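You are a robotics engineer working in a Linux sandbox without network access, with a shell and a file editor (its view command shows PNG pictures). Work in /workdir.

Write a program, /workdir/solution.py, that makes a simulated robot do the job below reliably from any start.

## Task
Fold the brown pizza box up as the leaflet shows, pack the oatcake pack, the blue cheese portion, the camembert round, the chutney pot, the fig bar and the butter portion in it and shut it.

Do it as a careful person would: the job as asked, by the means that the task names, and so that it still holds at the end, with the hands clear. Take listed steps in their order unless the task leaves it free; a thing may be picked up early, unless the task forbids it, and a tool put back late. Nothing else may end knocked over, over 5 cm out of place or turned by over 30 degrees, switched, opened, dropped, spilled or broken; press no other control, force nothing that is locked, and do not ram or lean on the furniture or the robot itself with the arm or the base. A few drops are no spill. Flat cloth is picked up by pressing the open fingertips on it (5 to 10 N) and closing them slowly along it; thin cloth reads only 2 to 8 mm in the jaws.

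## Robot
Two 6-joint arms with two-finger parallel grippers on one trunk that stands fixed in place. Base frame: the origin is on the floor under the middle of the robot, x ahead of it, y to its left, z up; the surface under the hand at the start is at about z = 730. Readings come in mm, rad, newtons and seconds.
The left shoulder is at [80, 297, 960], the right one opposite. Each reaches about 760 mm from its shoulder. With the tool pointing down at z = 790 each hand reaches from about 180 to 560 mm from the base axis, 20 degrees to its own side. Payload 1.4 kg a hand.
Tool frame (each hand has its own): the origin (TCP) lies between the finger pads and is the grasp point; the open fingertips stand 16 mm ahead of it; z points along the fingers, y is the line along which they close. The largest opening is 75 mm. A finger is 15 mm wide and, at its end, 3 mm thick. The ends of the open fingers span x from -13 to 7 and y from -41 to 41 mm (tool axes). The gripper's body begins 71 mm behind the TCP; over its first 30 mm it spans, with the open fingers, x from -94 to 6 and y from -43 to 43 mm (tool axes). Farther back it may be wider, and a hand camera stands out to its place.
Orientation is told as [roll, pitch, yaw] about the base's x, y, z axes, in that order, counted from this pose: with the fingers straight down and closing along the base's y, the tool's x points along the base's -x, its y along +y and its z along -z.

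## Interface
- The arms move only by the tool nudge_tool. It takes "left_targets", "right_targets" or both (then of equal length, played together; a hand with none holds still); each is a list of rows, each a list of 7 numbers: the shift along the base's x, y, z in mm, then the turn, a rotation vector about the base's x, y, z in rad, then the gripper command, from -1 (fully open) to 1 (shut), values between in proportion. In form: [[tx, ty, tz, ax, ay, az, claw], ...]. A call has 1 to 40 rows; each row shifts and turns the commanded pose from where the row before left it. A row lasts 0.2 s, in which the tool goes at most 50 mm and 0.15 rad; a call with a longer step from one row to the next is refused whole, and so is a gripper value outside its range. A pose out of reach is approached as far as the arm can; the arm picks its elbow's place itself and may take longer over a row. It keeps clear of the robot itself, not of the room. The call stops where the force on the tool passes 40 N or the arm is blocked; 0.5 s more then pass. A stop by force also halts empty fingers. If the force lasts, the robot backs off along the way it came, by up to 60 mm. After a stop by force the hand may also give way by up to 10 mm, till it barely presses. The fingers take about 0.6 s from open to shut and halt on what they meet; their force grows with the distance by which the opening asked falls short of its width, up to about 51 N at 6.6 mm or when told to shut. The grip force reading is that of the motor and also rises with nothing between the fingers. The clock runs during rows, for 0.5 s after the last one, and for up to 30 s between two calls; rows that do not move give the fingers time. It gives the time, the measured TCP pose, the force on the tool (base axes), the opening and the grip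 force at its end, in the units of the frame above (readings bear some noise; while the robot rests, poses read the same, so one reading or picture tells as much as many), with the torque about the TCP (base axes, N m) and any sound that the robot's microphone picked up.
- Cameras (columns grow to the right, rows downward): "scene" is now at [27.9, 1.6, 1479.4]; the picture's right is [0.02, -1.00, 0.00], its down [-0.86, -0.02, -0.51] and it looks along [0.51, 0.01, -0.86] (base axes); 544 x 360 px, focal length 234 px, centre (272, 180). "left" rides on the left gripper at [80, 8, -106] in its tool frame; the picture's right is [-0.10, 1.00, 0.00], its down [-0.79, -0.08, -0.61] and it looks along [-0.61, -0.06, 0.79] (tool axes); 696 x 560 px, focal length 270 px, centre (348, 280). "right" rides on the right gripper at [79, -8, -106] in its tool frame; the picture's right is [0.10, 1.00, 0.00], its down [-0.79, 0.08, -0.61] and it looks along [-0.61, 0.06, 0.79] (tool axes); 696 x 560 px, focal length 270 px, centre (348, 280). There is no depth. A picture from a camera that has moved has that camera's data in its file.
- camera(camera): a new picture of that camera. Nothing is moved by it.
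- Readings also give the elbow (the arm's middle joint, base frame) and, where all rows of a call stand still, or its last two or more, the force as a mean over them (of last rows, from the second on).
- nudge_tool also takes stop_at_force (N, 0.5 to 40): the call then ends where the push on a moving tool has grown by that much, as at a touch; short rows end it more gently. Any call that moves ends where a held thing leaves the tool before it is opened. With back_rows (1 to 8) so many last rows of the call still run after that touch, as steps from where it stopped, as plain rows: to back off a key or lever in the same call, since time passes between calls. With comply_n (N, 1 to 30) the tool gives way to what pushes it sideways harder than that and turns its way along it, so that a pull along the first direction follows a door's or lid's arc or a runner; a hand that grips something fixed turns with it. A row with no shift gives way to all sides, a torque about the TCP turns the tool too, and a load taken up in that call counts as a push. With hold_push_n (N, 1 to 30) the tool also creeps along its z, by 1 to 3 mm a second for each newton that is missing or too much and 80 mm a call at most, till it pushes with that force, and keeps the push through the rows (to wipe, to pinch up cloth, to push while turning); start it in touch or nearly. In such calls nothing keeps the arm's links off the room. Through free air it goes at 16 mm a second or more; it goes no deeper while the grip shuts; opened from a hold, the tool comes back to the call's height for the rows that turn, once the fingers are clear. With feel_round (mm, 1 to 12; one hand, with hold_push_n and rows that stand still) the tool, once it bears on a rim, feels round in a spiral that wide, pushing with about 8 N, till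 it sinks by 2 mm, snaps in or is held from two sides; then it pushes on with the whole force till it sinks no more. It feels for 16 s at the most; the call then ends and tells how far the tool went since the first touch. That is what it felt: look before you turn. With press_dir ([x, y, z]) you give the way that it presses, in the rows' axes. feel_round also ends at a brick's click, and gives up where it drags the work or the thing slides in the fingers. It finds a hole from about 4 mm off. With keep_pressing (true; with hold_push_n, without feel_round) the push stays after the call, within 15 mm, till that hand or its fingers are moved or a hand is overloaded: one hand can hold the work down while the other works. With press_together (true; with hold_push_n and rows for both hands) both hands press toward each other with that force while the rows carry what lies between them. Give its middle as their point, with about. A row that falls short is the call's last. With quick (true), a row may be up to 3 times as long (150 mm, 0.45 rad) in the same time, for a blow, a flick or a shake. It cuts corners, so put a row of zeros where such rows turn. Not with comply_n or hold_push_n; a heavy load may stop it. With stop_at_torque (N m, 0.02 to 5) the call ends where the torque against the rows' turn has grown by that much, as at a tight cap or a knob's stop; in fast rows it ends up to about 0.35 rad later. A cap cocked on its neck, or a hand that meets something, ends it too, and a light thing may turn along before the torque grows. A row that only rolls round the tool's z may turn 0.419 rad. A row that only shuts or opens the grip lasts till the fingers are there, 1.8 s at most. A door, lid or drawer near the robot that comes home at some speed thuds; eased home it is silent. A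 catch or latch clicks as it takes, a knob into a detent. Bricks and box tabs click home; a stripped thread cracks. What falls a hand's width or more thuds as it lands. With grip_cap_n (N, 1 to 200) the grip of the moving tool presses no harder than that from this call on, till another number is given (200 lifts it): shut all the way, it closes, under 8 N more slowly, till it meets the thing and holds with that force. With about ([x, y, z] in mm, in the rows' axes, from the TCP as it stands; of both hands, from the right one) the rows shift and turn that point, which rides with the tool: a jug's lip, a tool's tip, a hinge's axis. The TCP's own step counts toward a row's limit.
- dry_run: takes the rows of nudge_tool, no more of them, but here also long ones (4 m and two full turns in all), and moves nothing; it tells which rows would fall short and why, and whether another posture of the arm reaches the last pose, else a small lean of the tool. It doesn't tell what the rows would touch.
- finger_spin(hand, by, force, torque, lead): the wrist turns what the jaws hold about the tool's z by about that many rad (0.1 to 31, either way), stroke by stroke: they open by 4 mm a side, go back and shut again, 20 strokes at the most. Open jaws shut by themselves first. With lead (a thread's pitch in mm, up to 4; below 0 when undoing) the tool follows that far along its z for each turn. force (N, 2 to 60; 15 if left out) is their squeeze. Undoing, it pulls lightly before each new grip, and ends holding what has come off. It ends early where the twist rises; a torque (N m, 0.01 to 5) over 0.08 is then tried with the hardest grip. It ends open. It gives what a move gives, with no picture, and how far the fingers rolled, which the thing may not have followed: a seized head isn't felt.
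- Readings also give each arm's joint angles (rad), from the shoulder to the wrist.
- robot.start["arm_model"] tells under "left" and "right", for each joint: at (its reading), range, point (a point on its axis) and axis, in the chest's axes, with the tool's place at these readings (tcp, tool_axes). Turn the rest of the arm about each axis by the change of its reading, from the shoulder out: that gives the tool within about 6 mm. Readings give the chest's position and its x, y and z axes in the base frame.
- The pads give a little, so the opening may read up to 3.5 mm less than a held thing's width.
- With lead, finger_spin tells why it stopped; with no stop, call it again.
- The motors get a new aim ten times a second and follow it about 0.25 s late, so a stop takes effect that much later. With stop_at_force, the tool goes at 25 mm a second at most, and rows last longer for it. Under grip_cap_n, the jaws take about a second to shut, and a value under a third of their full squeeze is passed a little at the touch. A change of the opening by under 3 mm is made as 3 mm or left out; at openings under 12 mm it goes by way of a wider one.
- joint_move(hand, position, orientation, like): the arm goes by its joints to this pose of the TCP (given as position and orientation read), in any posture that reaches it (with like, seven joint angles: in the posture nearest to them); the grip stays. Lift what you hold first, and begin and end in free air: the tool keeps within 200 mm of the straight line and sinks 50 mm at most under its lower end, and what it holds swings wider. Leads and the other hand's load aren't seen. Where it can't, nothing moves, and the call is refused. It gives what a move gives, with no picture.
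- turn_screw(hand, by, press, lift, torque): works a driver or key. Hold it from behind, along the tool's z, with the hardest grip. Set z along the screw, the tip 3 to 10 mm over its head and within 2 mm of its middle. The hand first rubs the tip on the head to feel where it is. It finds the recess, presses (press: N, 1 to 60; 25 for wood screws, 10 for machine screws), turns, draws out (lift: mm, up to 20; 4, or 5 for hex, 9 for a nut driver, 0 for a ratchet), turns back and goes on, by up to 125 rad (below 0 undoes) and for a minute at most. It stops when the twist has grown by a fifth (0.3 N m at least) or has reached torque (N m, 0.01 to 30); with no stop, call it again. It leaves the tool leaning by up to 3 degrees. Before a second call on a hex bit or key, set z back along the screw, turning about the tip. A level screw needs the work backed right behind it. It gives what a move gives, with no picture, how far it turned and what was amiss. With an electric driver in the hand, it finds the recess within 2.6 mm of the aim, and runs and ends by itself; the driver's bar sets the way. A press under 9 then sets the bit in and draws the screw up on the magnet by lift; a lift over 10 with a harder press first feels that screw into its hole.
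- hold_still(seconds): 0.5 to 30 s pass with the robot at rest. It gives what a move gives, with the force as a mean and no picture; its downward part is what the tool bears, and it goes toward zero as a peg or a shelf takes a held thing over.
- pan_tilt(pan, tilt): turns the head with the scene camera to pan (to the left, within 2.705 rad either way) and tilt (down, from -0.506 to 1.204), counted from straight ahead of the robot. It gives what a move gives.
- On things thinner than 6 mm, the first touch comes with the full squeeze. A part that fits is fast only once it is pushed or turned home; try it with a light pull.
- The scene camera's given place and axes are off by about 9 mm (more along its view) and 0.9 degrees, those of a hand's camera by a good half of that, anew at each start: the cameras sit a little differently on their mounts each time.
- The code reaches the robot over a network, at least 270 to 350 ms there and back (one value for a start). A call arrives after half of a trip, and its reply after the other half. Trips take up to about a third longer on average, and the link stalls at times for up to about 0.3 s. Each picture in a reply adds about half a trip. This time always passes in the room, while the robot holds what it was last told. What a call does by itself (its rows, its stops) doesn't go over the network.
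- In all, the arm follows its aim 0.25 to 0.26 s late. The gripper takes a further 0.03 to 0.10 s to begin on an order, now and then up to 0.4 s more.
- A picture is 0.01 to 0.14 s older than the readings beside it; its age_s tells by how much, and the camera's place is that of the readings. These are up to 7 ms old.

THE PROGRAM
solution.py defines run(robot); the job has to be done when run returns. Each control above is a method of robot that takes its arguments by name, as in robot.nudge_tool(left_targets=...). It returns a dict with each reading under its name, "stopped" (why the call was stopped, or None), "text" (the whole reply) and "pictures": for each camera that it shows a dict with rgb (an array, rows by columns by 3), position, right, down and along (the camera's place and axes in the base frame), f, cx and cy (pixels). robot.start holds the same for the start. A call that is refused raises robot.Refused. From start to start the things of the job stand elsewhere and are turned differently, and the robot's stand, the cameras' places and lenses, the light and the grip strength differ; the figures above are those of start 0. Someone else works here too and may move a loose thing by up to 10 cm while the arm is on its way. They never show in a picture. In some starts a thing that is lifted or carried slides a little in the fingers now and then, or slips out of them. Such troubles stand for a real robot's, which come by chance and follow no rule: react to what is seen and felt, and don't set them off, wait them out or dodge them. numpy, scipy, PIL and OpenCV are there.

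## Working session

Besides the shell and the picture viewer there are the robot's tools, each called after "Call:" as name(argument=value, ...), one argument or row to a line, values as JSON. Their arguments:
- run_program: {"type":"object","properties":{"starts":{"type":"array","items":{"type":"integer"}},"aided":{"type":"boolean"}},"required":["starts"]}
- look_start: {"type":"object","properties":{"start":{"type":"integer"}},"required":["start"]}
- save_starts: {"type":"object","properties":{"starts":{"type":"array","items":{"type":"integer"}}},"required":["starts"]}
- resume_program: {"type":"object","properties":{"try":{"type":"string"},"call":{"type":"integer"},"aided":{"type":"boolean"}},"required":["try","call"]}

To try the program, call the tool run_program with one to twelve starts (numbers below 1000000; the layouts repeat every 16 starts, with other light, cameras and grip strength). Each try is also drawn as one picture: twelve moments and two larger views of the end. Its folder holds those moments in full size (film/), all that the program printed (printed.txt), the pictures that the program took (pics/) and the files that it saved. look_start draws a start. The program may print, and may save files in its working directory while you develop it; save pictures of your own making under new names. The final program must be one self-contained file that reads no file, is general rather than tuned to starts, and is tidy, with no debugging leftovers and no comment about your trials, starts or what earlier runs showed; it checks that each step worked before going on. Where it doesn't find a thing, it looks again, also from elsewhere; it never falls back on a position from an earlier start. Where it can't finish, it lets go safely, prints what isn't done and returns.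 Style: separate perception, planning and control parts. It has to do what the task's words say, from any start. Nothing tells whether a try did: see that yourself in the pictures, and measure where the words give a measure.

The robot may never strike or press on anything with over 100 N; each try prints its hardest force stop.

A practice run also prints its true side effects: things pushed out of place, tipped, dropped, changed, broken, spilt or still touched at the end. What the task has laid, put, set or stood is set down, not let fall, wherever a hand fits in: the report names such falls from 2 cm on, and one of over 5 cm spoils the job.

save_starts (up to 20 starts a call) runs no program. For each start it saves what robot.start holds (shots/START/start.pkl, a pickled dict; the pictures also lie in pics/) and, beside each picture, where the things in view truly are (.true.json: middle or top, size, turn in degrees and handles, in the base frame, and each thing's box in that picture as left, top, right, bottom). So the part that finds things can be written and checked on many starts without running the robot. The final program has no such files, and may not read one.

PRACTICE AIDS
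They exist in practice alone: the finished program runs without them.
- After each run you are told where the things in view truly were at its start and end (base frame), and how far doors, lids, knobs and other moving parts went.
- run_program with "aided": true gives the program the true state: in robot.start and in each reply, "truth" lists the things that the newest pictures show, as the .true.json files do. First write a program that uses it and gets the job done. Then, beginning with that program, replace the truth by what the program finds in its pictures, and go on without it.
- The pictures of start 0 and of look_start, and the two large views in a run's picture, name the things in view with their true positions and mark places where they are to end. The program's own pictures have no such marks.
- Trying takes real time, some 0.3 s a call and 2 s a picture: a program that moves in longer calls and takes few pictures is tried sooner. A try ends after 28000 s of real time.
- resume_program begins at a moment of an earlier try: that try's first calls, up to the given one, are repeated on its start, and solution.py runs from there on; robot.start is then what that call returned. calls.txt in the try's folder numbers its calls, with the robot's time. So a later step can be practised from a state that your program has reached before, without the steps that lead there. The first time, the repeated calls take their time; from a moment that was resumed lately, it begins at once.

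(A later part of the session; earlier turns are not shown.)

```bash
cd /workdir; sed -n 338,408p src/e_plan.py; cat src/d_ctl.py
```

```text
    def lift(self, crease, inset=18, top=24):
        """Pinch a flat panel's edge against the finger that pins the card, and roll it off the table."""
        hand, (cap, pull, load) = self.right, self.PINCHES[self.passes[crease.name] // 2 % len(self.PINCHES)]
        self.bench.expect(crease.name, 12, 0, 40)
        self.land(crease, inset, -4, 21, load - 0.1, min(crease.length + inset + 10, 75))
        hand.go(width=crease.length + inset - 2, squeeze=8, force=-21 * UP - pull * crease.out, load=load * crease.finger)
        hand.rest(2)
        self.body.play(cap=cap)
        hand.go(R=crease.tool(8), width=hand.width, squeeze=25, force=-21 * UP - pull * crease.out, swing=0.14)
        hand.go(R=crease.tool(top), force=-19 * UP - 2 * crease.out, swing=0.25)
        self.body.play()
        self.leave(crease, top - 12, 75)

    def roll_up(self, crease, angle, top=52, inset=8):
        """Hold a lifted panel between its edge and its crease, and roll it further."""
        hand, out = self.right, crease.out
        top = first(range(top, 20, -2), lambda roll: hand.reaches(crease.point, crease.tool(roll + 1), crease.finger, 45))
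        width = inset + crease.length * cos(angle + 3) + 1.5 * sin(angle)
        self.bench.expect(crease.name, 28, 0, 48)
        self.land(crease, inset, -3, 19, 0.6 if angle < 15 else 1, min(width + 18, 75))
        hand.go(crease.point - (inset - 3) * out, width=width, squeeze=10, force=-19 * UP - 2 * out)
        hand.rest(3)
        self.body.play(cap=11)
        hand.go(R=crease.tool(0.4 * top), width=hand.width, squeeze=25, force=-18 * UP - out, moment=0.25 * crease.axis, swing=0.3)
        self.body.play(cap=14)
        hand.go(R=crease.tool(top), width=hand.width, squeeze=25, force=-15 * UP, moment=0.4 * crease.axis, swing=0.25)
        self.body.play(cap=17)
        self.leave(crease, top - 22, 68)

    def bend_over(self, crease, angle, top, work, end):
        """Take a half-raised panel by its faces and, with the box at `work`, bend it so far over that it
        springs back to upright. The box is left at `end`."""
        hand, name, length = self.right, crease.name, crease.length
        roll = first(np.arange(max(-14, angle - 92), 12, 2), lambda r: all(hand.reaches(*crease.astride(r, h, 20)) for h in (10, 70)))
        gap = 90 + roll - angle
        inner, outer = -8 if angle < 60 else -18, max(length * sin(gap), 0) + 18
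        low = max(outer * np.tan(rad(-roll)) + 1, 4)
        height = np.clip(length * (1 - cos(gap)) + low - 3, 10, length - 20)
        if angle > 60:
            low = height = length - 26
        point, R = crease.astride(roll, low, (inner + outer) / 2)
        self.bench.travel(hand, point + 64 * UP, R, outer - inner)
        hand.go(point + 40 * UP, speed=70)
        hand.rest(1)
        self.body.settle(hand, cap=200)
        self.bench.expect(name, angle, 0, 100)
        self.belief.loosen(8, 2)
        hand.go(point, speed=45)
        hand.go(force=-2 * UP)
        hand.go(*crease.astride(roll, height), 3, SHUT, force=-5 * UP, moment=0.4 * crease.axis, speed=70)
        hand.rest(5)
        self.body.play()
        if not hand.holds(1.2, 12):
            return self.bench.let_go(hand, 70)
        hand.go(*crease.astride(max(roll, 4), height), force=-2 * UP, moment=0.4 * crease.axis)
        if work is not None:
            self.bench.shift([hand], work)
            crease = Crease(name, work)
        top = first(range(top, 20, -1), lambda r: hand.reaches(*crease.astride(r + 1, height)))
        for r in np.linspace(4, top, 10)[1:]:
            hand.go(*crease.astride(r, height), force=-6 * UP, moment=0.7 * crease.axis)
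        self.body.wait(10)
        self.overfolds[name] += hand.holds(1.2, 12) and hand.tip()[1][:, 2] @ crease.out > sin(40)
        for r in np.linspace(top, -3, 9)[1:]:
            hand.go(*crease.astride(r, height), force=-UP * r / top * 4)
        self.bench.shift([hand], end)
        self.bench.let_go(hand)
        self.bench.expect(name, 85, 55, 100)

    def work_on(self, name, top, work, end):


# ======================================================================================= control

FRICTION = np.array([0.0048, 0.017, 0.012, 0.013, 0.012, 0.010])    # dead band of each joint, rad
STIFFNESS = np.array([80, 80, 80, 10, 10, 10.0])                     # N m / rad
FLEX = rad([0.2, 0.03, 0.11, 0.4, 0.32, 0.3])                        # bend that the readings miss, rad / N m
HOVER, SHUT, NONE = 72.0, 75.0, np.zeros(3)


class Interrupted(Exception):
    """A move was stopped, refused or is out of reach."""


def clearance(spheres, others):
    return (norm(spheres[:, None, :3] - others[:, :3], axis=2) - spheres[:, None, 3] - others[:, 3]).min(initial=np.inf)


class Hand:
    """Turns aims for a fingertip (pose, width, push) into rows that allow for the arm's errors, sag and friction."""

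    def __init__(self, name, start):
        self.name = name
        self.arm = self.nominal = Arm(start, name)
        self.offsets, self.gains = np.zeros((2, 6))
        self.aim = SimpleNamespace(width=75.0, squeeze=0.0, finger=0, load=0.0)
        self.restart(start)
        self.adrift = False

    def true_joints(self, joints):
        return joints + self.offsets + self.gains * (joints - self.arm.home)

    def nominal_joints(self, q):
        return (q - self.offsets + self.gains * self.arm.home) / (1 + self.gains)

    def calibrate(self, arm, offsets, gains):
        joints = self.nominal_joints(self.aim.q)
        self.arm, self.offsets, self.gains = arm, offsets, gains
        self.aim.q = self.true_joints(joints)
        self.sent = copy.copy(self.aim)

    def read(self, reply):
        self.read_pose = (np.array(reply[self.name + '_position']),
                          Rotation.from_euler('xyz', reply[self.name + '_orientation']).as_matrix() @ DOWN_POSE)
        self.read_joints = self.nominal.follow(*self.read_pose, np.array(reply[self.name + '_joint angles'])[JOINTS], -0.1)[0]
        self.bent_joints = self.read_joints + FLEX * (self.arm.gravity(self.read_joints) - self.aim.torque)
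        self.width, self.grip = reply[self.name + '_gripper_width'], reply[self.name + '_gripper_force']

    def restart(self, reply):
        """Aim at where the arm is, as the robot does after a stop."""
        aim = self.aim
        aim.torque, aim.lead, aim.force, aim.moment = np.zeros(6), np.zeros(6), NONE, NONE
        self.read(reply)
        aim.q, aim.plain, aim.pose = self.q, self.read_joints, self.read_pose
        self.rows, self.sent, self.adrift = [], copy.copy(aim), True

    def cancel(self):
        self.rows, self.aim = [], copy.copy(self.sent)

    @property
    def q(self):
        return self.true_joints(self.bent_joints)

    def tip(self, finger=0):
        """Where the fingertip is, and the tool's orientation."""
        p, R = self.arm.pose(self.q)
        return p + R @ tip_offset(finger, self.width), R

    def aimed_tip(self, finger=0):
        p, R = self.arm.pose(self.aim.q)
        return p + R @ tip_offset(finger, self.aim.width), R

    def spheres(self):
        return self.arm.spheres(self.aim.q, self.aim.width)

    def holds(self, least, most):
        return least <= self.width <= most

    def joints_for(self, point, R, finger=0, width=0.0):
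        """Joint angles that put the fingertip there, clear of their limits and of the trunk, or None."""
        q = self.arm.solve(point - R @ tip_offset(finger, width), R)
        if q is None:
            return None
        joints, (x, _, z, radius) = self.nominal_joints(q), self.arm.spheres(q, width)[12:].T
        free = np.minimum(joints - self.arm.low, self.arm.high - joints).min() > 0.03
        trunk = np.hypot(np.maximum(x - 135, 0), np.maximum(abs(z - 845) - 45, 0)) - radius
        return q if free and trunk.min() > 15 else None

    def reaches(self, point, R, finger=0, width=0.0):
        return self.joints_for(point, R, finger, width) is not None

    def bearing(self, point):
        return deg(np.arctan2(*(point - self.arm.points[0])[1::-1]))

    def leaned(self, point, R):
        """The orientation nearest to R, leaning to or from the shoulder, in which the point is reached."""
        axis = cross(point - self.arm.points[0], UP)
        for lean in sorted(range(-45, 70, 3), key=abs):
            if self.reaches(point, turn(axis, lean) @ R):
                return turn(axis, lean) @ R
        raise Interrupted('out of reach')

    def claw(self):
        return float(np.clip(1 - 2 * (self.aim.width - self.aim.squeeze) / 75, -1, 1))

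    def add_row(self, q, lead=1.0):
        aim = self.aim
        p, R, points, axes = self.arm.chain(q)
        aim.torque = cross(axes, p + R @ tip_offset(aim.load, aim.width) - points) @ aim.force / 1000 + axes @ aim.moment
        plain = self.nominal_joints(q) - FLEX * self.arm.gravity(q) + aim.torque * (FLEX + 1 / STIFFNESS)
        aim.lead = np.clip(aim.lead + 4 * (plain - aim.plain), -FRICTION * lead, FRICTION * lead)
        pose = self.nominal.pose(np.clip(plain + aim.lead, self.arm.low + 0.01, self.arm.high - 0.01))
        step = np.r_[pose[0] - aim.pose[0], turn_between(aim.pose[1], pose[1])]
        count = int(max(norm(step[:3]) / 49, norm(step[3:]) / 0.148)) + 1
        self.rows += [[*map(float, step / count), self.claw()]] * count
        aim.q, aim.plain, aim.pose = q, plain, pose

    def rest(self, count):
        self.rows += [[0.0] * 6 + [self.claw()]] * count

    def go(self, point=None, R=None, width=None, squeeze=0.0, finger=None, force=NONE, moment=NONE, load=None,
           speed=120.0, swing=0.55):
        """Move the fingertip straight to a point, where it pushes with `force` and twists with `moment`.

        What is left out stays, but for the push. `load` shares the push between the fingers (-1 to 1)."""
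        aim, old = self.aim, copy.copy(self.aim)
        aim.finger = aim.finger if finger is None else finger
        start, facing = self.aimed_tip(aim.finger)
        point, rotation = start if point is None else point, NONE if R is None else turn_between(facing, R)
        width, aim.squeeze = (aim.width, aim.squeeze) if width is None else (width, squeeze)
        ends = {'width': width, 'force': force, 'moment': moment, 'load': aim.finger if load is None else load}
        count = int(max(max(norm(point - start), abs(width - old.width)) / speed / 0.2, norm(rotation) / swing / 0.2,
                        norm(force - old.force) / 4)) + 1
        for share in np.arange(1, count + 1) / count:
            for key, end in ends.items():
                setattr(aim, key, getattr(old, key) + (end - getattr(old, key)) * share)
            R = spin(rotation * share) @ facing
            q, short = self.arm.follow(start + (point - start) * share - R @ tip_offset(aim.finger, aim.width), R, aim.q)
            if short > 15:
                raise Interrupted('out of reach')
            self.add_row(q)

    def route(self, target, height):
        """Joint angles on the way to `target`: up to the height if need be, across, and down."""
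        (start, _), end = self.aimed_tip(), self.arm.pose(target)
        end = end[0] + end[1] @ tip_offset(0, 0)
        corners = [start, np.r_[start[:2], max(start[2], TABLE + height)], np.r_[end[:2], max(end[2], TABLE + height)], end]
        postures, path = [self.aim.q, self.aim.q, target, target], []
        for a, b, qa, qb in zip(corners, corners[1:], postures, postures[1:]):
            swing = max(norm(turn_between(self.arm.pose(qa)[1], self.arm.pose(qb)[1])), 0.8 * abs(qb - qa).max())
            count = int(np.ceil(max(norm(b - a) / 45, swing / 0.14) - 0.05))
            for share in np.arange(1, count + 1) / max(count, 1):
                q = qa + (qb - qa) * share
                R = self.arm.pose(q)[1]
                path.append(self.arm.follow(a + (b - a) * share - R @ tip_offset(0, 0), R, q, 0.04)[0])
        return path + [target]

    def travel(self, point, R, width, finger, obstacles):
        """Go through free air, as low as the obstacles (spheres) allow."""
        target = self.joints_for(point, R, finger, 0 if width is None else width)
        if target is None:
            raise Interrupted('out of reach')
        aim, ends, routes = self.aim, [self.aim.q, target], []
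        wanted = min([12] + [clearance(self.arm.spheres(q, aim.width), obstacles) - 2 for q in ends])
        for height in (HOVER, 130, 200, 270, 330):
            path = self.route(target, height)
            routes.append((min(wanted, *(clearance(self.arm.spheres(q, aim.width), obstacles) for q in path)), -height, path))
            if routes[-1][0] == wanted:
                break
        aim.force, aim.moment, aim.finger = NONE, NONE, finger
        for q in max(routes, key=lambda r: r[:2])[2]:
            if width is not None and self.aimed_tip()[0][2] > TABLE + HOVER - 15:
                aim.width, aim.squeeze = width, 0.0
            self.add_row(q)
        if width is not None:
            aim.width, aim.squeeze = width, 0.0
        self.rest(2)


class Body:
    """Both hands, and the calls to the robot."""

    def __init__(self, robot):
        self.robot = robot
        self.hands = self.left, self.right = Hand('left', robot.start), Hand('right', robot.start)
        self.reply, self.heard = robot.start, ''

    def other(self, hand):
        return self.left if hand is self.right else self.right

    def take(self, reply):
        self.reply = reply
        self.heard += str(reply.get('heard', ''))
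        for hand in self.hands:
            hand.read(reply)

    def fell_short(self, hand):
        """How far the last call fell short of the hand's rows, in mm."""
        notes = ' '.join(str(note) for key, note in self.reply.items() if key.startswith(hand.name + ' hand out of reach'))
        hand.adrift |= bool(notes)
        return max([max(float(mm), 150 * float(angle)) for mm, angle in re.findall(r'([\d.]+) mm and ([\d.]+) rad', notes)], default=0)

    def play(self, cap=None, slack=9):
        """Send the rows that the hands have gathered; `cap` limits their grip from here on."""
        moving = [hand for hand in self.hands if hand.rows]
        count = max([len(hand.rows) for hand in moving], default=0)
        for hand in moving:
            hand.rest(count - len(hand.rows))
        for first in range(0, count, 40):
            call = {hand.name + '_targets': hand.rows[first:first + 40] for hand in moving}
            try:
                self.take(self.robot.nudge_tool(**call, **({} if cap is None else {'grip_cap_n': cap})))
            except self.robot.Refused as refusal:
                raise Interrupted(str(refusal))
            lost = self.hands if self.reply['stopped'] else [hand for hand in moving if self.fell_short(hand) > slack]
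            if lost:
                for hand in {*lost, *moving}:
                    hand.restart(self.reply)
                raise Interrupted(self.reply['stopped'] or 'fell short')
        for hand in moving:
            hand.rows, hand.sent = [], copy.copy(hand.aim)

    def wait(self, seconds):
        self.play()
        self.take(self.robot.hold_still(seconds=seconds))

    def settle(self, hand, cap=None):
        """Play the rows, then take out what the joints' friction has left of the way."""
        self.play(cap)
        for _ in range(2):
            if norm((hand.tip()[0] - hand.aimed_tip()[0])[:2]) < 2.5:
                break
            hand.aim.lead = hand.aim.lead + hand.aim.q - hand.q
            hand.add_row(hand.aim.q, lead=1.8)
            hand.rest(1)
            self.play()

    def regain(self, hand):
        """In free air: make the robot's commanded pose known again after a stop."""
        position, R = hand.aim.pose
        angles = Rotation.from_matrix(R @ DOWN_POSE).as_euler('xyz')
        try:
            self.take(self.robot.joint_move(hand=hand.name, position=position.tolist(), orientation=angles.tolist(),
                                            like=list(self.reply[hand.name + '_joint angles'])))
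            hand.adrift = False
        except self.robot.Refused:
            hand.adrift = True

    def withdraw(self, hand):
        """Let go, draw the fingers out along themselves and rise."""
        for step in range(4):
            point, R = hand.tip()
            if step and point[2] > TABLE + HOVER - 12:
                break
            try:
                if step == 0:
                    hand.go(point, R, hand.width, finger=0)
                    hand.go(width=min(hand.width + 25, 75))
                    hand.rest(2)
                    point = point - 30 * R[:, 2]
                    hand.go(point, hand.leaned(point, R), speed=70)
                hand.go(width=75)
                hand.rest(1)
                point = point + UP * max(TABLE + HOVER + 5 - point[2], 10)
                hand.go(point, hand.leaned(point, R))
                hand.rest(1)
                self.play(cap=200)
            except Interrupted:
                hand.cancel()
        if hand.adrift:
            self.regain(hand)

    def shoot(self, hand):
        self.play()
        other = self.other(hand)
        picture = self.robot.camera(camera=hand.name)['pictures'][hand.name]
        return Shot(picture, hand.name, hand.nominal, hand.read_joints, hand.bent_joints, hand.width,
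                    other.arm.spheres(other.q, other.width))
```

```bash
cd /workdir; cat src/a_geom.py; cat dev.py; cat lg.sh sm.sh mk.sh fk.sh
```

```text
"""Fold the pizza box, pack the six foods in it and shut it.

Parts: geometry (arms and box), perception (pictures to estimates), control (estimates to rows for
the arms) and planning (the leaflet's steps, each one checked before the next).
Units are mm, N and degrees, except for joint angles and rotation vectors (rad).
"""
import copy
import re
from contextlib import suppress
from types import SimpleNamespace

import cv2
import numpy as np
from scipy.ndimage import gaussian_filter1d, uniform_filter1d
from scipy.optimize import linear_sum_assignment
from scipy.spatial.transform import Rotation

# ====================================================================================== geometry

TABLE = 730.0
EX, EY, UP = np.eye(3)
DOWN_POSE = np.diag([-1.0, 1.0, -1.0])
JOINTS = [0, 1, 3, 4, 5, 6]
rad, deg, norm = np.radians, np.degrees, np.linalg.norm


def sin(angle):
    return np.sin(rad(angle))


def cos(angle):
    return np.cos(rad(angle))


def unit(v):
    return np.asarray(v, float) / max(norm(v), 1e-9)


def cross(a, b):
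    return np.stack([a[..., 1] * b[..., 2] - a[..., 2] * b[..., 1],
                     a[..., 2] * b[..., 0] - a[..., 0] * b[..., 2],
                     a[..., 0] * b[..., 1] - a[..., 1] * b[..., 0]], -1)


def spin(vector):
    """Rotation matrix of a rotation vector."""
    return cv2.Rodrigues(np.asarray(vector, float))[0]


def turn(axis, angle):
    return spin(unit(axis) * rad(angle))


def turn_between(start, end):
    return cv2.Rodrigues(end @ start.T)[0][:, 0]


def tool_axes(along, closing):
    """Tool orientation with the fingers pointing `along` and closing along `closing`."""
    z = unit(along)
    y = unit(closing - z * (closing @ z))
    return np.c_[cross(y, z), y, z]


def upright(yaw):
    """Fingers straight down; the hand's camera looks toward the heading `yaw`."""
    return turn(UP, yaw) @ DOWN_POSE


def tip_offset(finger, width):
    """A fingertip in the tool frame: finger is -1 or 1, or 0 for the middle between both."""
    return np.array([0, finger * width / 2, 16.0])


class Arm:
    """Kinematics of one arm, from the model that the robot gives."""

    def __init__(self, start, name):
        model, chest = start['arm_model'][name], np.array(start['chest position'])
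        self.home = np.array(model['at'])[JOINTS]
        self.low, self.high = np.array(model['range'])[JOINTS].T
        self.points = np.array(model['point'])[JOINTS] + chest
        self.axes = np.array([unit(a) for a in np.array(model['axis'])[JOINTS]])
        self.tcp = np.array(model['tcp']) + chest
        self.tool = Rotation.from_matrix(np.array(model['tool_axes']).T).as_matrix()
        self.middle = np.array([400, 280 * np.sign(self.points[0, 1]), 860.0])

    def moved(self, tilt, shift):
        """The same arm, tilted about the middle of its work space and shifted."""
        arm, R = copy.copy(self), spin(tilt)
        arm.points, arm.tcp = ((p - self.middle) @ R.T + self.middle + shift for p in (self.points, self.tcp))
        arm.axes, arm.tool = self.axes @ R.T, R @ self.tool
        return arm

    def chain(self, q):
        """TCP position and orientation, and a point and the axis of each joint."""
        R, shift, points, axes = np.eye(3), np.zeros(3), np.empty((6, 3)), np.empty((6, 3))
        for i, (point, axis) in enumerate(zip(self.points, self.axes)):
            points[i], axes[i] = R @ point + shift, R @ axis
            R = R @ spin(axis * (q[i] - self.home[i]))
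            shift = points[i] - R @ point
        return R @ self.tcp + shift, R @ self.tool, points, axes

    def pose(self, q):
        return self.chain(q)[:2]

    def follow(self, p, R, q, margin=0.0):
        """Joint angles near q for the pose, and how far they fall short of it."""
        scale = np.array([1, 1, 1, 150, 150, 150.0])
        before = np.inf
        for _ in range(30):
            at, facing, points, axes = self.chain(q)
            error = np.r_[p - at, turn_between(facing, R)] * scale
            if norm(error) < 0.02 or abs(norm(error) / before - 1) < 0.005:
                break
            before = norm(error)
            J = np.vstack([cross(axes, at - points).T, axes.T]) * scale[:, None]
            step = np.linalg.solve(J.T @ J + 25 * np.eye(6), J.T @ error)
            q = np.clip(q + step * min(1, 0.4 / abs(step).max()), self.low + margin, self.high - margin)
        return q, norm(error)

    def solve(self, p, R, margin=0.0):
        """Joint angles for the pose, or None."""
        bearing = np.arctan2(*(p + R @ [-44, 0, -130] - self.points[0])[1::-1])
        heading = np.arctan2(-R[1, 0] - R[0, 1], R[1, 1] - R[0, 0])
        roll = (bearing - heading + np.pi) % (2 * np.pi) - np.pi
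        side = np.sign(self.axes[0, 2])
        q, short = self.follow(p, R, np.array([side * bearing, 0.8, 1.4, 0.8, 1.57, side * np.clip(roll, -2, 2)]), margin)
        return q if short < 0.1 else None

    def gravity(self, q):
        """Joint torques from the arm's own weight, N m."""
        p, R, points, axes = self.chain(q)
        centres = np.array([(points[1] + points[2]) / 2, (points[2] + points[3]) / 2,
                            (points[3] + points[4]) / 2, points[5], p + R @ [-30, 0, -80]])
        weights = 9.81e-3 * np.array([1.4, 1.0, 0.45, 0.4, 0.75]) * (np.arange(2, 7) > np.arange(6)[:, None])
        levers = cross(centres - points[:, None], -UP) * axes[:, None]
        return (levers.sum(2) * weights).sum(1)

    def spheres(self, q, width):
        """The arm and gripper as spheres: rows of x, y, z, radius."""
        p, R, points, axes = self.chain(q)
        along = np.linspace(0, 1, 7)[:, None]
        wrist = points[5] + axes[5] * ((points[4] - points[5]) @ axes[5])
        motor = unit(points[4] - wrist)
        links = np.r_[points[1] + (points[2] - points[1]) * along, points[2] + (points[3] - points[2]) * along,
                      [wrist, wrist + 45 * motor, (wrist + points[3]) / 2 + 40 * motor]]
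        hand = [(-44, 0, -125, 34), (-44, 0, -90, 34), (92, 0, -118, 24), (45, 0, -130, 14), (0, 0, -135, 14)]
        for s in (-1, 1):
            hand += [(-70, 35 * s, -87, 25), (-15, 35 * s, -87, 25)]
            hand += [(x, s * (width / 2 + y), z, r) for x, y, z, r in
                     ((0, 0, 8, 9), (-8, 2, -12, 16), (-20, 5, -40, 26), (-60, 12, -60, 20), (-15, 12, -60, 20))]
        hand = np.array(hand)
        return np.r_[np.c_[links, [45] * 14 + [38] * 3], np.c_[p + hand[:, :3] @ R.T, hand[:, 3]]]


# The blank, flat, in the box frame: origin under the middle of the base, Y toward the front wall,
# X away from the robot. A panel's outline begins and ends on its crease.
CARD = 3.0


def mirrored(half):
    return half + [(-x, y) for x, y in half[::-1]]


def blank_panels():
    panels = {
        'base': (None, mirrored([(94, -99.2), (94, 99)])),
        'front': ('base', mirrored([(95.3, 99), (95.3, 148)])),
        'rim': ('front', mirrored([(91.5, 148), (91.5, 154.8)])),
        'inner': ('rim', mirrored([(91.3, 154.8), (88.5, 201.5), (69, 201.5), (69, 204.3), (35, 204.3), (35, 201.5)])),
        'back': ('base', mirrored([(94.5, -99.2), (94.5, -148.2)])),
        'lid': ('back', mirrored([(89.6, -148.2), (89.6, -336.5)])),
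        'flap': ('lid', mirrored([(85, -336.5), (72.5, -378)]))}
    halves = {
        'side': ('base', [(94, -95.9), (143.2, -95.9), (143.2, 95.4), (94, 95.4)]),
        'front ear': ('side', [(97.5, 95.4), (97.5, 155.3), (131.5, 155.3), (141.5, 134.5), (141.5, 95.4)]),
        'back ear': ('side', [(97.5, -95.9), (97.5, -153.5), (131, -153.5), (141.5, -133), (141.5, -95.9)]),
        'wing': ('lid', [(89.6, -154.5), (99, -157), (110.5, -167), (122, -182), (131, -199), (131, -315), (89.6, -330)])}
    for where, sign in (('near ', -1), ('far ', 1)):
        for name, (parent, outline) in halves.items():
            panels[where + name] = (where + parent if parent == 'side' else parent, [(sign * x, y) for x, y in outline])
    return panels


class Panel:
    def __init__(self, name, parent, outline):
        self.name, self.parent = name, parent
        self.outline = np.c_[outline, np.full(len(outline), CARD / 2)]
        self.hinge = (self.outline[0] + self.outline[-1]) / 2
        self.out = cross(unit(self.outline[0] - self.outline[-1]), UP)
        self.out *= np.sign(self.out @ (self.outline.mean(0) - self.hinge))
        self.axis = cross(self.out, UP)
        self.length = ((self.outline - self.hinge) @ self.out).max()


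PANELS = {name: Panel(name, *data) for name, data in blank_panels().items()}
NAMES = list(PANELS)


def rides_on(name, other):
    return name is not None and (name == other or rides_on(PANELS[name].parent, other))


def riders(panels):
    return [name for name in NAMES if any(rides_on(name, other) for other in panels)]


RIDES = np.array([[rides_on(a, b) for b in NAMES] for a in NAMES])


def panel_poses(place, angles):
    """Rotation and shift of each panel, for the box's place (x, y, yaw) and its crease angles."""
    turns, shifts = [turn(UP, place[2])], [np.array([place[0], place[1], TABLE])]
    for panel, angle in zip(list(PANELS.values())[1:], angles[1:]):
        parent = NAMES.index(panel.parent)
        turns.append(turns[parent] @ turn(panel.axis, angle))
        shifts.append(shifts[parent] + (turns[parent] - turns[-1]) @ panel.hinge)
    return np.array(turns), np.array(shifts)


# ------------------------------------------------------------------ development harness (not part of the program)
import os, pickle, time, functools, traceback
TN={'right side':'near side','left side':'far side','right front ear':'near front ear','left front ear':'far front ear','right back ear':'near back ear','left back ear':'far back ear','front wall':'front','wall top':'rim','inner wall':'inner','back wall':'back','lid':'lid','lid flap':'flap','right lid wing':'near wing','left lid wing':'far wing'}
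SH={n:''.join(w[0] for w in n.split()).upper() if ' ' in n else n for n in NAMES}
ints=lambda v:' '.join(f'{x:.0f}' for x in v)
class Dev:
    def __init__(s,robot):
        s.robot=robot; s.start=robot.start; s.Refused=robot.Refused; s.n=0; s.t=0; s.A={n:0. for n in NAMES}; s.shown=dict(s.A); s.box=None; s.live=set(); s.tilt=0; s.T={}; s.f=open('log.txt','w'); s.shots=[]; s.points={}; s.bench=None; s.note(robot.start); s.fits=[]
    def log(s,*a): print(*a,file=s.f,flush=True)
    def note(s,r):
        s.t=r.get('time_s',s.t)
        if r.get('truth'): s.live={TN.get(t['name'].replace('brown pizza box ','')) for t in r['truth']}
        for t in r.get('truth') or []:
            n=t['name'].replace('brown pizza box ',''); s.T[t['name']]=t
            if n in TN: s.A[TN[n]]=t['now']
            if t['name']=='brown pizza box': s.box=np.r_[t['centre'][:2],t['yaw']%360-180]; s.tilt=t['tilt']
    def truth(s):
        if s.box is None: return ''
        ch=[n for n in NAMES if abs(s.A[n]-s.shown[n])>1.9]; s.shown.update({n:s.A[n] for n in ch})
        return '| '+' '.join(f'{SH[n]}={s.A[n]:.0f}' for n in ch)+f' [{ints(s.box)}{" t%d"%s.tilt if s.tilt else ""}]'
    def __getattr__(s,k):
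        def call(**kw):
            s.n+=1
            try: r=getattr(s.robot,k)(**kw)
            except s.Refused as e: s.log('  REFUSED',k,e); raise
            s.note(r); s.last=(k,kw)
            if r.get('stopped'): s.log('  STOP',s.n,r['stopped'][:130])
            for key,v in r.items():
                if key not in('stopped','text','time_s','chest position','chest axes','head pan, tilt','truth','pictures','arm_model','taken') and not key.startswith(('left_','right_')) and 'joints allow' not in key and not key.startswith('stop'): s.log('  EXTRA',s.n,key,str(v)[:110])
            return r
        return call
def felt(h):
    p,R,P,A=h.arm.chain(h.q); J=cross(A,h.tip(h.aim.finger)[0]-P)/1000; w=1/(FRICTION*STIFFNESS)
    return np.linalg.lstsq(J*w[:,None],STIFFNESS*(h.aim.plain+h.aim.lead*.5-h.read_joints)*w,rcond=None)[0]
def wrap(cls,name,before=None,after=None):
    f=getattr(cls,name)
    @functools.wraps(f)
    def g(self,*a,**k):
        if before: before(self,*a,**k)
        try: r=f(self,*a,**k)
        except Interrupted as e:
            if not hasattr(e,'said'): e.said=1; D.log('  INTERRUPTED',name,str(e)[:60],[f'{t.name}:{t.lineno}' for t in traceback.extract_tb(e.__traceback__) if t.name!='g'][-4:])
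            raise
        if after: after(self,r,*a,**k)
        return r
    setattr(cls,name,g)
def on_take(b,r,reply):
    k,kw=D.last; F=D.bench.frame; out=[]
    for h in b.hands:
        if h.name+'_targets' in kw or k=='hold_still' and h.aim.squeeze:
            (t,R),(g,Rg)=h.tip(h.aim.finger),h.aimed_tip(h.aim.finger)
            out.append(f"{h.name[0].upper()}({ints(F.local(t))}) e({ints((t-g)@F.R)}) r({ints(deg(turn_between(Rg,R))@F.R)}) f({ints(felt(h)@F.R)}) w{h.width:.0f} g{h.grip:.0f}")
    D.log(f'  {D.n} {D.t:.0f}s',*out,D.truth())
def on_shoot(b,shot,hand):
    B=D.bench.belief; d={k:v for k,v in shot.__dict__.items() if k in('name','joints','mount','mount_axes','width','other_spheres')}
    d.update(n=D.n,pic={k:v for k,v in shot.picture.items() if k!='rgb'},mean=B.mean.copy(),cov=B.cov.astype('f4'),doubts=dict(D.bench.doubts),box=D.box,A=dict(D.A),read=hand.read_joints,foods={f.name:D.T.get(f.name) for f in D.bench.foods}); D.shots.append(d)
def on_accept(B,ok,score,mean,cov,found):
    e='' if D.box is None else f'err({ints(mean[B.PLACE]-D.box)}) '+' '.join(f'{SH[n]}{a-D.A[n]:+.0f}' for n,a in zip(NAMES,mean[B.ANGLES]) if abs(a-D.A[n])>3.5 and n in D.live and n not in riders(D.bench.doubts))
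    D.shots[-1].update(after=mean.copy(),ok=ok,score=score,found=found)
    D.log(f'  {D.n} look{len(D.shots)-1} {D.shots[-1]["name"][0]} {"ok" if ok else "REJECT"} {found:.2f}/{score:.0f} ({ints(mean[B.PLACE])})',e,D.truth())
def on_seek(f,r,shot,camera,spots):
    t=D.T.get(f.name); e='' if t is None or r[0] is None else ints(np.r_[r[0][:2]-t['centre'][:2],0 if f.round else (r[0][2]-t['yaw'])%180-90])
    D.log(f'    {f.name[:7]} {r[1]:.2f} at({"" if r[0] is None else ints(r[0])}) err({e})')
def snapshot():
    b=D.bench; keep=lambda o,skip:{k:v for k,v in o.__dict__.items() if k not in skip}
    return pickle.dumps(dict(belief=(b.belief.mean,b.belief.cov),hands=[keep(h,('arm','nominal')) for h in b.body.hands],foods=[(f.place,f.floor) for f in b.foods],site=b.site and b.site.__dict__,bench=keep(b,('body','left','right','belief','foods','site')),
        folder=keep(D.folder,('bench','body','belief','left','right')),packed=[f.name for f in D.packer.packed],dev=(D.A,D.box,D.T)))
def restore(S):
    b=D.bench; S=pickle.loads(S); b.belief.mean,b.belief.cov=S['belief']; b.__dict__.update(S['bench']); D.folder.__dict__.update(S['folder']); D.A,D.box,D.T=S['dev']
    for h,d in zip(b.body.hands,S['hands']): h.__dict__.update(d)
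    b.calibrate()
    for f,(p,z) in zip(b.foods,S['foods']): f.place,f.floor=p,z
    D.packer.packed=[f for f in b.foods if f.name in S['packed']]
    if S['site']: b.site=Site(*S['site']['args']); b.site.args=S['site']['args']
def dev_run(robot,only=None,limit=1100,once=None,resume=None,patch=None):
    global D
    D=Dev(robot); bench=D.bench=Bench(D); folder=D.folder=Folder(bench); packer=D.packer=Packer(bench); steps=job(bench,folder,packer)
    wrap(Body,'take',after=on_take); wrap(Body,'shoot',after=on_shoot); wrap(Belief,'accept',after=on_accept); wrap(Food,'seek',after=on_seek)
    wrap(Site,'__init__',after=lambda s,r,*a:(setattr(s,'args',a),D.log(' site',ints(a))))
    fmt=lambda a:getattr(a,'name',None) or (f'{a.food.name[:7]} {a.hand.name} L{a.lengthwise:d} p{a.pitch}' if isinstance(a,Grasp) else f'({ints(a)})' if isinstance(a,(np.ndarray,tuple)) else f'{a:.0f}' if isinstance(a,float) else str(a) if isinstance(a,(str,int)) else '')
    for cls,names in((Folder,'lift roll_up bend_over pin turn_ear sweep seat_tabs hold_front'),(Bench,'drag carry grip_side search free_hands'),(Packer,'take stow take_stock'),(Body,'withdraw regain')):
        for n in names.split(): wrap(cls,n,before=lambda s,*a,n=n,**k:D.log(' >',n,*map(fmt,a if n!='sweep' else ())))
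    wrap(Folder,'measure',after=lambda s,r,n:D.log(f' = {n} {r:.0f} (true {D.A[n]:.0f}) over {s.overfolds[n]:d}'))
    if patch: patch(D)
    def staged(name,step):
        def g(self=None):
            if not any(h.rows for h in bench.body.hands): D.points[D.n]=(name,snapshot())
            if D.t>limit: raise TimeoutError
            D.log(f'# {name} n={D.n} t={D.t:.0f} cpu={time.process_time():.0f}')
            try: return step()
            except Interrupted as e:
                if not hasattr(e,'said'): D.log('  INTERRUPTED',str(e)[:60],[f'{t.name}:{t.lineno}' for t in traceback.extract_tb(e.__traceback__) if t.name!='g'][-4:])
                raise
        return g
    if resume:
        D.n=resume[1]; D.points={k:v for k,v in pickle.load(open(f'/workdir/runs/{resume[0]}/points.pkl','rb')).items() if k<=D.n}; name,S=D.points[D.n]; restore(S)
        steps=steps[[s[0] for s in steps].index(name):]
    if once: steps=[(n,f,1 if any(w in n for w in once) else k) for n,f,k in steps]
    if only: steps=[s for s in steps if any(w in s[0] for w in only)]
    try: work(bench,[(n,staged(n,f),k) for n,f,k in steps])
    except Exception: D.log(traceback.format_exc()); print(traceback.format_exc()[-400:])
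    finally:
        D.log(f'# END n={D.n} t={D.t:.0f}',' '.join(f'{SH[n]}={a:.0f}' for n,a in D.A.items())); pickle.dump(D.shots,open('shots.pkl','wb')); pickle.dump(D.points,open('points.pkl','wb'))
def this_start():
    import re; m=re.search(r'start(\d+)',os.getcwd()); return int(m.group(1)) if m else 0
#!/bin/bash
# lg.sh RUN_startK 'step words' [max lines] : log of a step
awk -v w="$2" '/^#/{on=index($0,w)>0} on&&!/taken/' /workdir/runs/$1/log.txt | sed 's/ r([-0-9 ]*)//g; s/-0\b/0/g; s/  */ /g' | cut -c1-${W:-150} | head -${3:-40}
#!/bin/bash
# sm.sh RUN_startK : condensed story
awk '/^#/{s=$0; sub(/ n=.*/,"",s); if(s!=p){printf "\n%s @%s:",s,$(NF-2); p=s}} /^ =/{printf " =%s/%s",$(NF-4),$(NF-2)} /^ >/{if($2!~/free_hands|regain|withdraw|sweep/)printf " %s",$2} /STOP/{printf " [STOP%s %s]",$2,substr($0,index($0,"):")+3,22)} /REJECT/{printf " [REJ%s %s]",$1,$5} /INTERRUPTED/&&!/stopped/{printf " [INT %s]",substr($0,15,70)} /EXTRA/&&!/taken/{printf " [%s]",substr($0,9,60)} /Error/{print}' /workdir/runs/$1/log.txt | sed 's/)//g' | cut -c1-${W:-600}
#!/bin/bash
# mk.sh 'args of dev_run' [extra files]  |  mk.sh final
cd /workdir
if [ "$1" == final ]; then cat src/*.py > solution.py; else (cat src/*.py dev.py $2; printf "def run(robot): dev_run(robot,$1)\n") > solution.py; fi
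#!/bin/bash
cd /workdir; echo "$@" | tr ' ' '\n' | xargs -P2 -I{} sh -c 'OMP_NUM_THREADS=1 python3 fake2.py {} >/tmp/fk{}.out 2>&1'
for i in "$@"; do echo "== $i $(tail -c 200 /tmp/fk$i.out | tr '\n' ' ') $(tail -1 /tmp/fake/start$i/log.txt | cut -c1-24)"; awk '/^#/{s=$0} /^ >/{o=$0} /!!|INTERR/{k=s o $1 $2; sub(/ n=.*cpu=[0-9]*/,"",k); if(!(k in seen)){seen[k]=1; t=s; sub(/ n=.*/,"",t); print t,o,$0}}' /tmp/fake/start$i/log.txt | cut -c1-190 | head -${N:-8}; done
```

```bash
cd /workdir; cat src/f_pack.py; ./lg.sh 058_start32 roll 45
```

```text
def finger_outline(width):
    """Points on the outside of the fingers, the gripper's body and its camera, in the tool frame."""
    zs = np.linspace(-65, 16, 12)
    lows, thicks = (np.interp(zs, [-65, -45, -15, 0, 16], v) for v in ([-94, -55, -30, -18, -6], [30, 20, 8, 5, 3]))
    points = [(x, s * (width / 2 + y), z) for z, low, thick in zip(zs, lows, thicks) for x, y in ((low, 2), (7, thick)) for s in (-1, 1)]
    return np.array(points + [(x, y, z) for x, z in ((-94, -71), (10, -71), (106, -104)) for y in (-50, 0, 50)])


class Grasp:
    """A way to take a food: the hand, whether the jaws span its length, and how far the fingers slant."""

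    def __init__(self, food, hand, lengthwise, pitch):
        self.food, self.hand, self.lengthwise, self.pitch = food, hand, lengthwise, pitch
        self.span = food.length if lengthwise else food.width

    def poses(self, place, floor):
        """Fingertip poses that hold the food at a place, each with its cost."""
        hand, centre = self.hand, np.r_[place[:2], floor + self.food.height / 2]
        bearing = hand.bearing(centre)
        headings = bearing + np.array([0, -30, 30, -60, 60]) if self.food.round else place[2] + 90 * self.lengthwise + np.array([0, 180])
        for heading in headings:
            for lean in (0, 5, 10, 15):
                R = turn(turn(UP, bearing) @ EY, -lean) @ turn(UP, heading) @ turn(EY, -self.pitch) @ DOWN_POSE
                low = 1 + 7 * abs(R[2, 0]) + self.span / 2 * abs(R[2, 1])
                tip = centre + 3 * R[:, 0] + R[:, 2] * (floor + low - centre[2] - 3 * R[2, 0]) / R[2, 2]
                if hand.reaches(tip, R) and hand.reaches(np.r_[tip[:2], TABLE + HOVER], R):
                    yield lean ** 2 / 20 + abs((heading - bearing + 180) % 360 - 180) / 90, tip, R
                    break

    def pick(self):
        return min(self.poses(self.food.place, self.food.floor), key=lambda p: p[0], default=(np.inf,))

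    def put(self, frame, slot):
        options = []
        for cost, tip, R in self.poses(np.r_[frame.at(*slot, 0)[:2], frame.place[2] + 90], TABLE + CARD):
            x, y, z = frame.local(tip + (finger_outline(self.span + 9) - tip_offset(0, 0)) @ R.T).T
            inside = np.minimum(92.5 - abs(x), np.minimum(89 - y, y + 94))
            room = min(inside[(z < 54) & (inside > -25)].min(), ((z + 1.4 * (y + 99)) / 1.7)[y < -99].min(initial=99))
            options.append((cost + max(5 - room, 0) ** 2 / 12, tip, R))
        return min(options, key=lambda p: p[0], default=(np.inf,))


class Packer:
    """Moves the foods from the tray into the box."""

    SLOTS = [(51, -39), (0, -39), (51, 33), (-51, -39), (0, 33), (-51, 33)]

    def __init__(self, bench):
        self.bench, self.body = bench, bench.body
        self.packed = []

    def grasps(self, food):
        for hand in self.body.hands:
            for lengthwise in (True,) if food.round else (True, False):
                for pitch in (5, 15, 25, 33, 41, 50):
                    grasp = Grasp(food, hand, lengthwise, pitch)
                    cost = grasp.pick()[0] + abs(pitch - 15) / 15 + (not lengthwise) + 2 * (hand is self.bench.right)
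                    if cost < np.inf:
                        yield cost, grasp

    def plan(self, loose):
        """Share the free slots out among the loose foods; gives (grasp, slot) pairs, the farthest slot first."""
        frame = self.bench.frame
        taken = np.array([frame.local(np.r_[food.place[:2], TABLE])[:2] for food in self.packed] + [(999, 999)])
        free = sorted(self.SLOTS, key=lambda slot: -norm((taken - slot) / (51, 72), axis=1).min())[:len(loose)]
        table = []
        for food in loose:
            grasps = sorted(self.grasps(food), key=lambda g: g[0])
            table.append([])
            for slot in free:
                best = (1e3, None)
                for cost, grasp in grasps:
                    if cost < best[0]:
                        best = min(best, (cost + grasp.put(frame, slot)[0], grasp), key=lambda g: g[0])
                table[-1].append(best)
        pairs = zip(*linear_sum_assignment([[cost for cost, _ in row] for row in table]))
        return sorted([(table[i][k][1], free[k]) for i, k in pairs if table[i][k][1]], key=lambda p: self.SLOTS.index(p[1]))

    def sight(self, hand, food, reach):
        """Measure a food's place anew from where the hand is."""
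        return not self.bench.seek_foods(self.bench.food_shot(hand), [food], spots_around(food.place, reach, 4), 0.44)

    def take(self, grasp):
        bench, hand, food = self.bench, grasp.hand, grasp.food
        bench.park(self.body.other(hand))
        for _ in range(3):
            before, pose = food.place.copy(), grasp.pick()[1:]
            if not pose:
                raise Interrupted('out of reach')
            bench.travel(hand, np.r_[pose[0][:2], TABLE + HOVER], pose[1], 75)
            if not self.sight(hand, food, 16):
                food.place = None
                raise Interrupted('food not where expected')
            if norm(food.place[:2] - before[:2]) < 12:
                break
        pose = grasp.pick()[1:]
        if not pose:
            raise Interrupted('out of reach')
        tip, R = pose
        hand.go(tip + 28 * UP, R, min(grasp.span + 19, 75), speed=90)
        hand.rest(1)
        self.body.settle(hand, cap=200)
        hand.go(tip, speed=40)
        hand.go(force=-1.5 * UP)
        hand.rest(1)
        hand.go(width=grasp.span, squeeze=SHUT)
        hand.rest(9)
        self.body.play(cap=5)
        if not hand.holds(grasp.span - 6, grasp.span + 6):
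            raise Interrupted('missed the food')
        hand.aim.width = hand.width

    def stow(self, grasp, slot):
        bench, hand, food = self.bench, grasp.hand, grasp.food
        for last in (False, False, True):
            try:
                _, tip, R = grasp.put(bench.frame, slot)
                bench.travel(hand, np.r_[tip[:2], TABLE + HOVER], R)
                bench.look(hand)
                tip, R = grasp.put(bench.frame, slot)[1:] or (tip, R)
                hand.go(tip + 30 * UP, R, speed=70)
                hand.rest(1)
                self.body.settle(hand)
                hand.go(tip, speed=35)
                hand.go(force=-2 * UP)
                hand.rest(2)
                self.body.play()
                break
            except Interrupted:
                hand.cancel()
                if last or not hand.holds(grasp.span - 6, grasp.span + 6):
                    raise
        bench.let_go(hand, hand.width + 10)
        food.place, food.floor = np.r_[bench.frame.at(*slot, 0)[:2], bench.frame.place[2] + 90], TABLE + CARD
        self.packed.append(food)

    def take_stock(self):
        """See from above which foods lie in the box."""
        bench, missing = self.bench, self.bench.foods
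        bench.park(bench.right)
        for spot, heading in (((-20, 30, 130), -45), ((10, 60, 110), -90), ((-20, 0, 110), -10)):
            if missing is bench.foods or any(food in self.packed for food in missing):
                shot = bench.inspect(bench.left, spot, heading)
                spots = [bench.frame.at(*spot, 0)[:2] for spot in spots_around((0, 0), 76, 4)]
                for food in missing:
                    food.floor = TABLE + CARD
                missing = bench.seek_foods(shot, missing, np.array(spots), 0.48)
        self.packed = [food for food in bench.foods if food not in missing]
        return missing

    def pack(self):
        loose = self.take_stock()
        if not loose:
            return True
        lost = self.bench.scout(loose)
        for grasp, slot in self.plan([food for food in loose if food not in lost]):
            self.take(grasp)
            self.stow(grasp, slot)


def job(bench, folder, packer):
    """The steps in their order: what each one does, its method, and how often it may be tried."""
    return [('find the things', bench.survey, 3), ('fold the near side up', folder.near_side, 16),
            ('fold the far side up', folder.far_side, 14), ('turn the near ears in', folder.near_ears, 6),
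            ('lift the front strip', folder.front_edge, 8), ('turn the far ears in', folder.far_ears, 6),
            ('roll the front wall', folder.front_wall, 4),
            ('fold the flap', folder.flap, 12), ('fold the near wing', folder.near_wing, 14),
            ('fold the far wing', folder.far_wing, 14), ('raise the back wall', folder.back_wall, 5),
            ('pack the foods', packer.pack, 10), ('shut the lid', folder.shut, 3)]


def work(bench, steps):
    for index, (_, step, tries) in enumerate(steps):
        if not bench.persist(step, tries):
            print('Not done:', '; '.join(name for name, *_ in steps[index:]))
            break
    else:
        print('The box is folded, packed and shut.')
    bench.persist(bench.stand_clear, 3)


def run(robot):
    bench = Bench(robot)
    work(bench, job(bench, Folder(bench), Packer(bench)))
# roll the front wall n=141 t=431 cpu=13
 142 438s R(-30 -19 80) e(0 1 -2) f(0 0 1) w60 g0 | [413 -222 0]
 143 look31 r ok 0.79/62 (408 -221 0) err(-5 1 0) | [413 -222 0]
 > grip_side far side -10 6
 144 442s R(94 -9 26) e(0 1 3) f(1 0 -2) w3 g51 | front=0 rim=5 FS=92 [413 -223 0]
 145 445s R(96 -10 74) e(2 0 -2) f(-1 0 3) w30 g0 | FS=88 [413 -223 0]
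 146 447s R(-28 -19 83) e(2 1 1) f(1 0 -2) w60 g0 | [413 -223 0]
 147 look32 r ok 0.78/69 (408 -222 1) err(-5 1 1) | [413 -223 0]
 > grip_side near side -45 0 22
 148 452s R(-96 -44 24) e(-2 1 1) f(0 0 1) w2 g51 | NS=90 [412 -222 0]
 149 455s L(-9 225 66) e(-4 0 -6) f(0 1 2) w0 g25 R(-92 -45 23) e(2 0 0) f(-1 0 -17) w2 g51 | inner=19 [409 -180 0]
 150 look33 r ok 0.76/39 (402 -179 1) err(-7 1 1) rim-6 inner+14 | [409 -180 0]
 151 look34 l ok 0.68/55 (403 -181 0) err(-6 -1 0) rim-6 inner+15 | [409 -180 0]
 > sweep
 152 460s L(-5 190 6) e(0 3 0) f(0 -2 -2) w0 g25 | inner=21 [409 -180 0]
 > sweep
 153 463s L(-8 145 69) e(-3 6 -11) f(0 -2 0) w0 g25 | front=34 rim=16 inner=42 [409 -180 0 t2]
 154 465s R(-94 -43 25) e(2 -1 1) f(0 1 -1) w2 g52 | [409 -181 0]
 155 468s L(-7 143 72) e(-2 4 -8) f(-1 -1 2) w0 g26 R(-99 -44 24) e(-4 -1 0) f(0 0 -17) w2 g51 | [402 -133 -2]
 156 look35 r ok 0.91/44 (396 -134 -2) err(-6 -1 0) | [402 -133 -2]
 > sweep
 157 470s L(-8 106 82) e(-3 3 -4) f(0 -2 -3) w0 g25 | front=60 inner=45 [402 -133 -2]
 > sweep
 158 475s L(-6 77 43) e(-1 -1 17) f(1 2 -11) w35 g6 | front=73 rim=18 inner=105 [402 -133 -2]
 > seat_tabs 6
 159 479s L(-6 92 42) e(-1 -4 31) f(2 -3 -12) w8 g52 | front=91 rim=11 inner=140 [402 -133 -2]
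 160 482s L(-9 93 37) e(-4 -3 31) f(1 -3 -27) w9 g13 | rim=18 inner=137 [402 -133 -2]
 161 484s L(-5 88 0) e(0 -8 -6) f(0 0 -14) w17 g7 | rim=39 inner=129 [402 -133 -2]
 162 489s L(-7 95 5) e(-2 -1 -6) f(0 -1 3) w8 g51 | rim=56 inner=123 [402 -131 -2 t2]
 163 492s L(-6 94 1) e(-1 -2 -5) f(0 0 -15) w9 g16 | rim=59 inner=120 [402 -131 -2]
 164 494s L(-6 94 1) e(-1 -2 -5) f(0 0 -15) w9 g11 | [402 -131 -2]
 165 496s L(-6 94 0) e(-1 -2 -6) f(0 0 -15) w9 g6 | [402 -131 -2]
 166 501s L(-6 95 4) e(-1 -1 -7) f(0 -1 2) w8 g51 | rim=57 inner=122 [401 -131 -2 t2]
 167 504s L(-6 94 1) e(-1 -2 -5) f(0 0 -15) w9 g11 | rim=59 inner=121 [401 -131 -2]
 168 506s L(-7 94 0) e(-2 -2 -6) f(0 0 -15) w9 g6 | [401 -131 -2]
 169 510s L(-3 91 73) e(2 -5 -3) f(0 1 1) w74 g0 | front=52 rim=32 inner=80 [402 -131 -2]
 170 513s L(-115 503 200) e(-2 3 0) f(1 -1 3) w74 g0 | [402 -131 -2]
 171 517s R(-86 -39 76) e(4 2 0) f(-1 -1 3) w40 g0 | NS=85 [401 -131 -2]
 > free_hands
 > withdraw right
 172 520s R(-86 -52 116) e(0 -1 2) f(0 0 0) w75 g0 | [401 -131 -2]
 173 525s R(-111 -429 200) e(0 1 0) f(0 0 -1) w75 g0 | [401 -131 -2]
```

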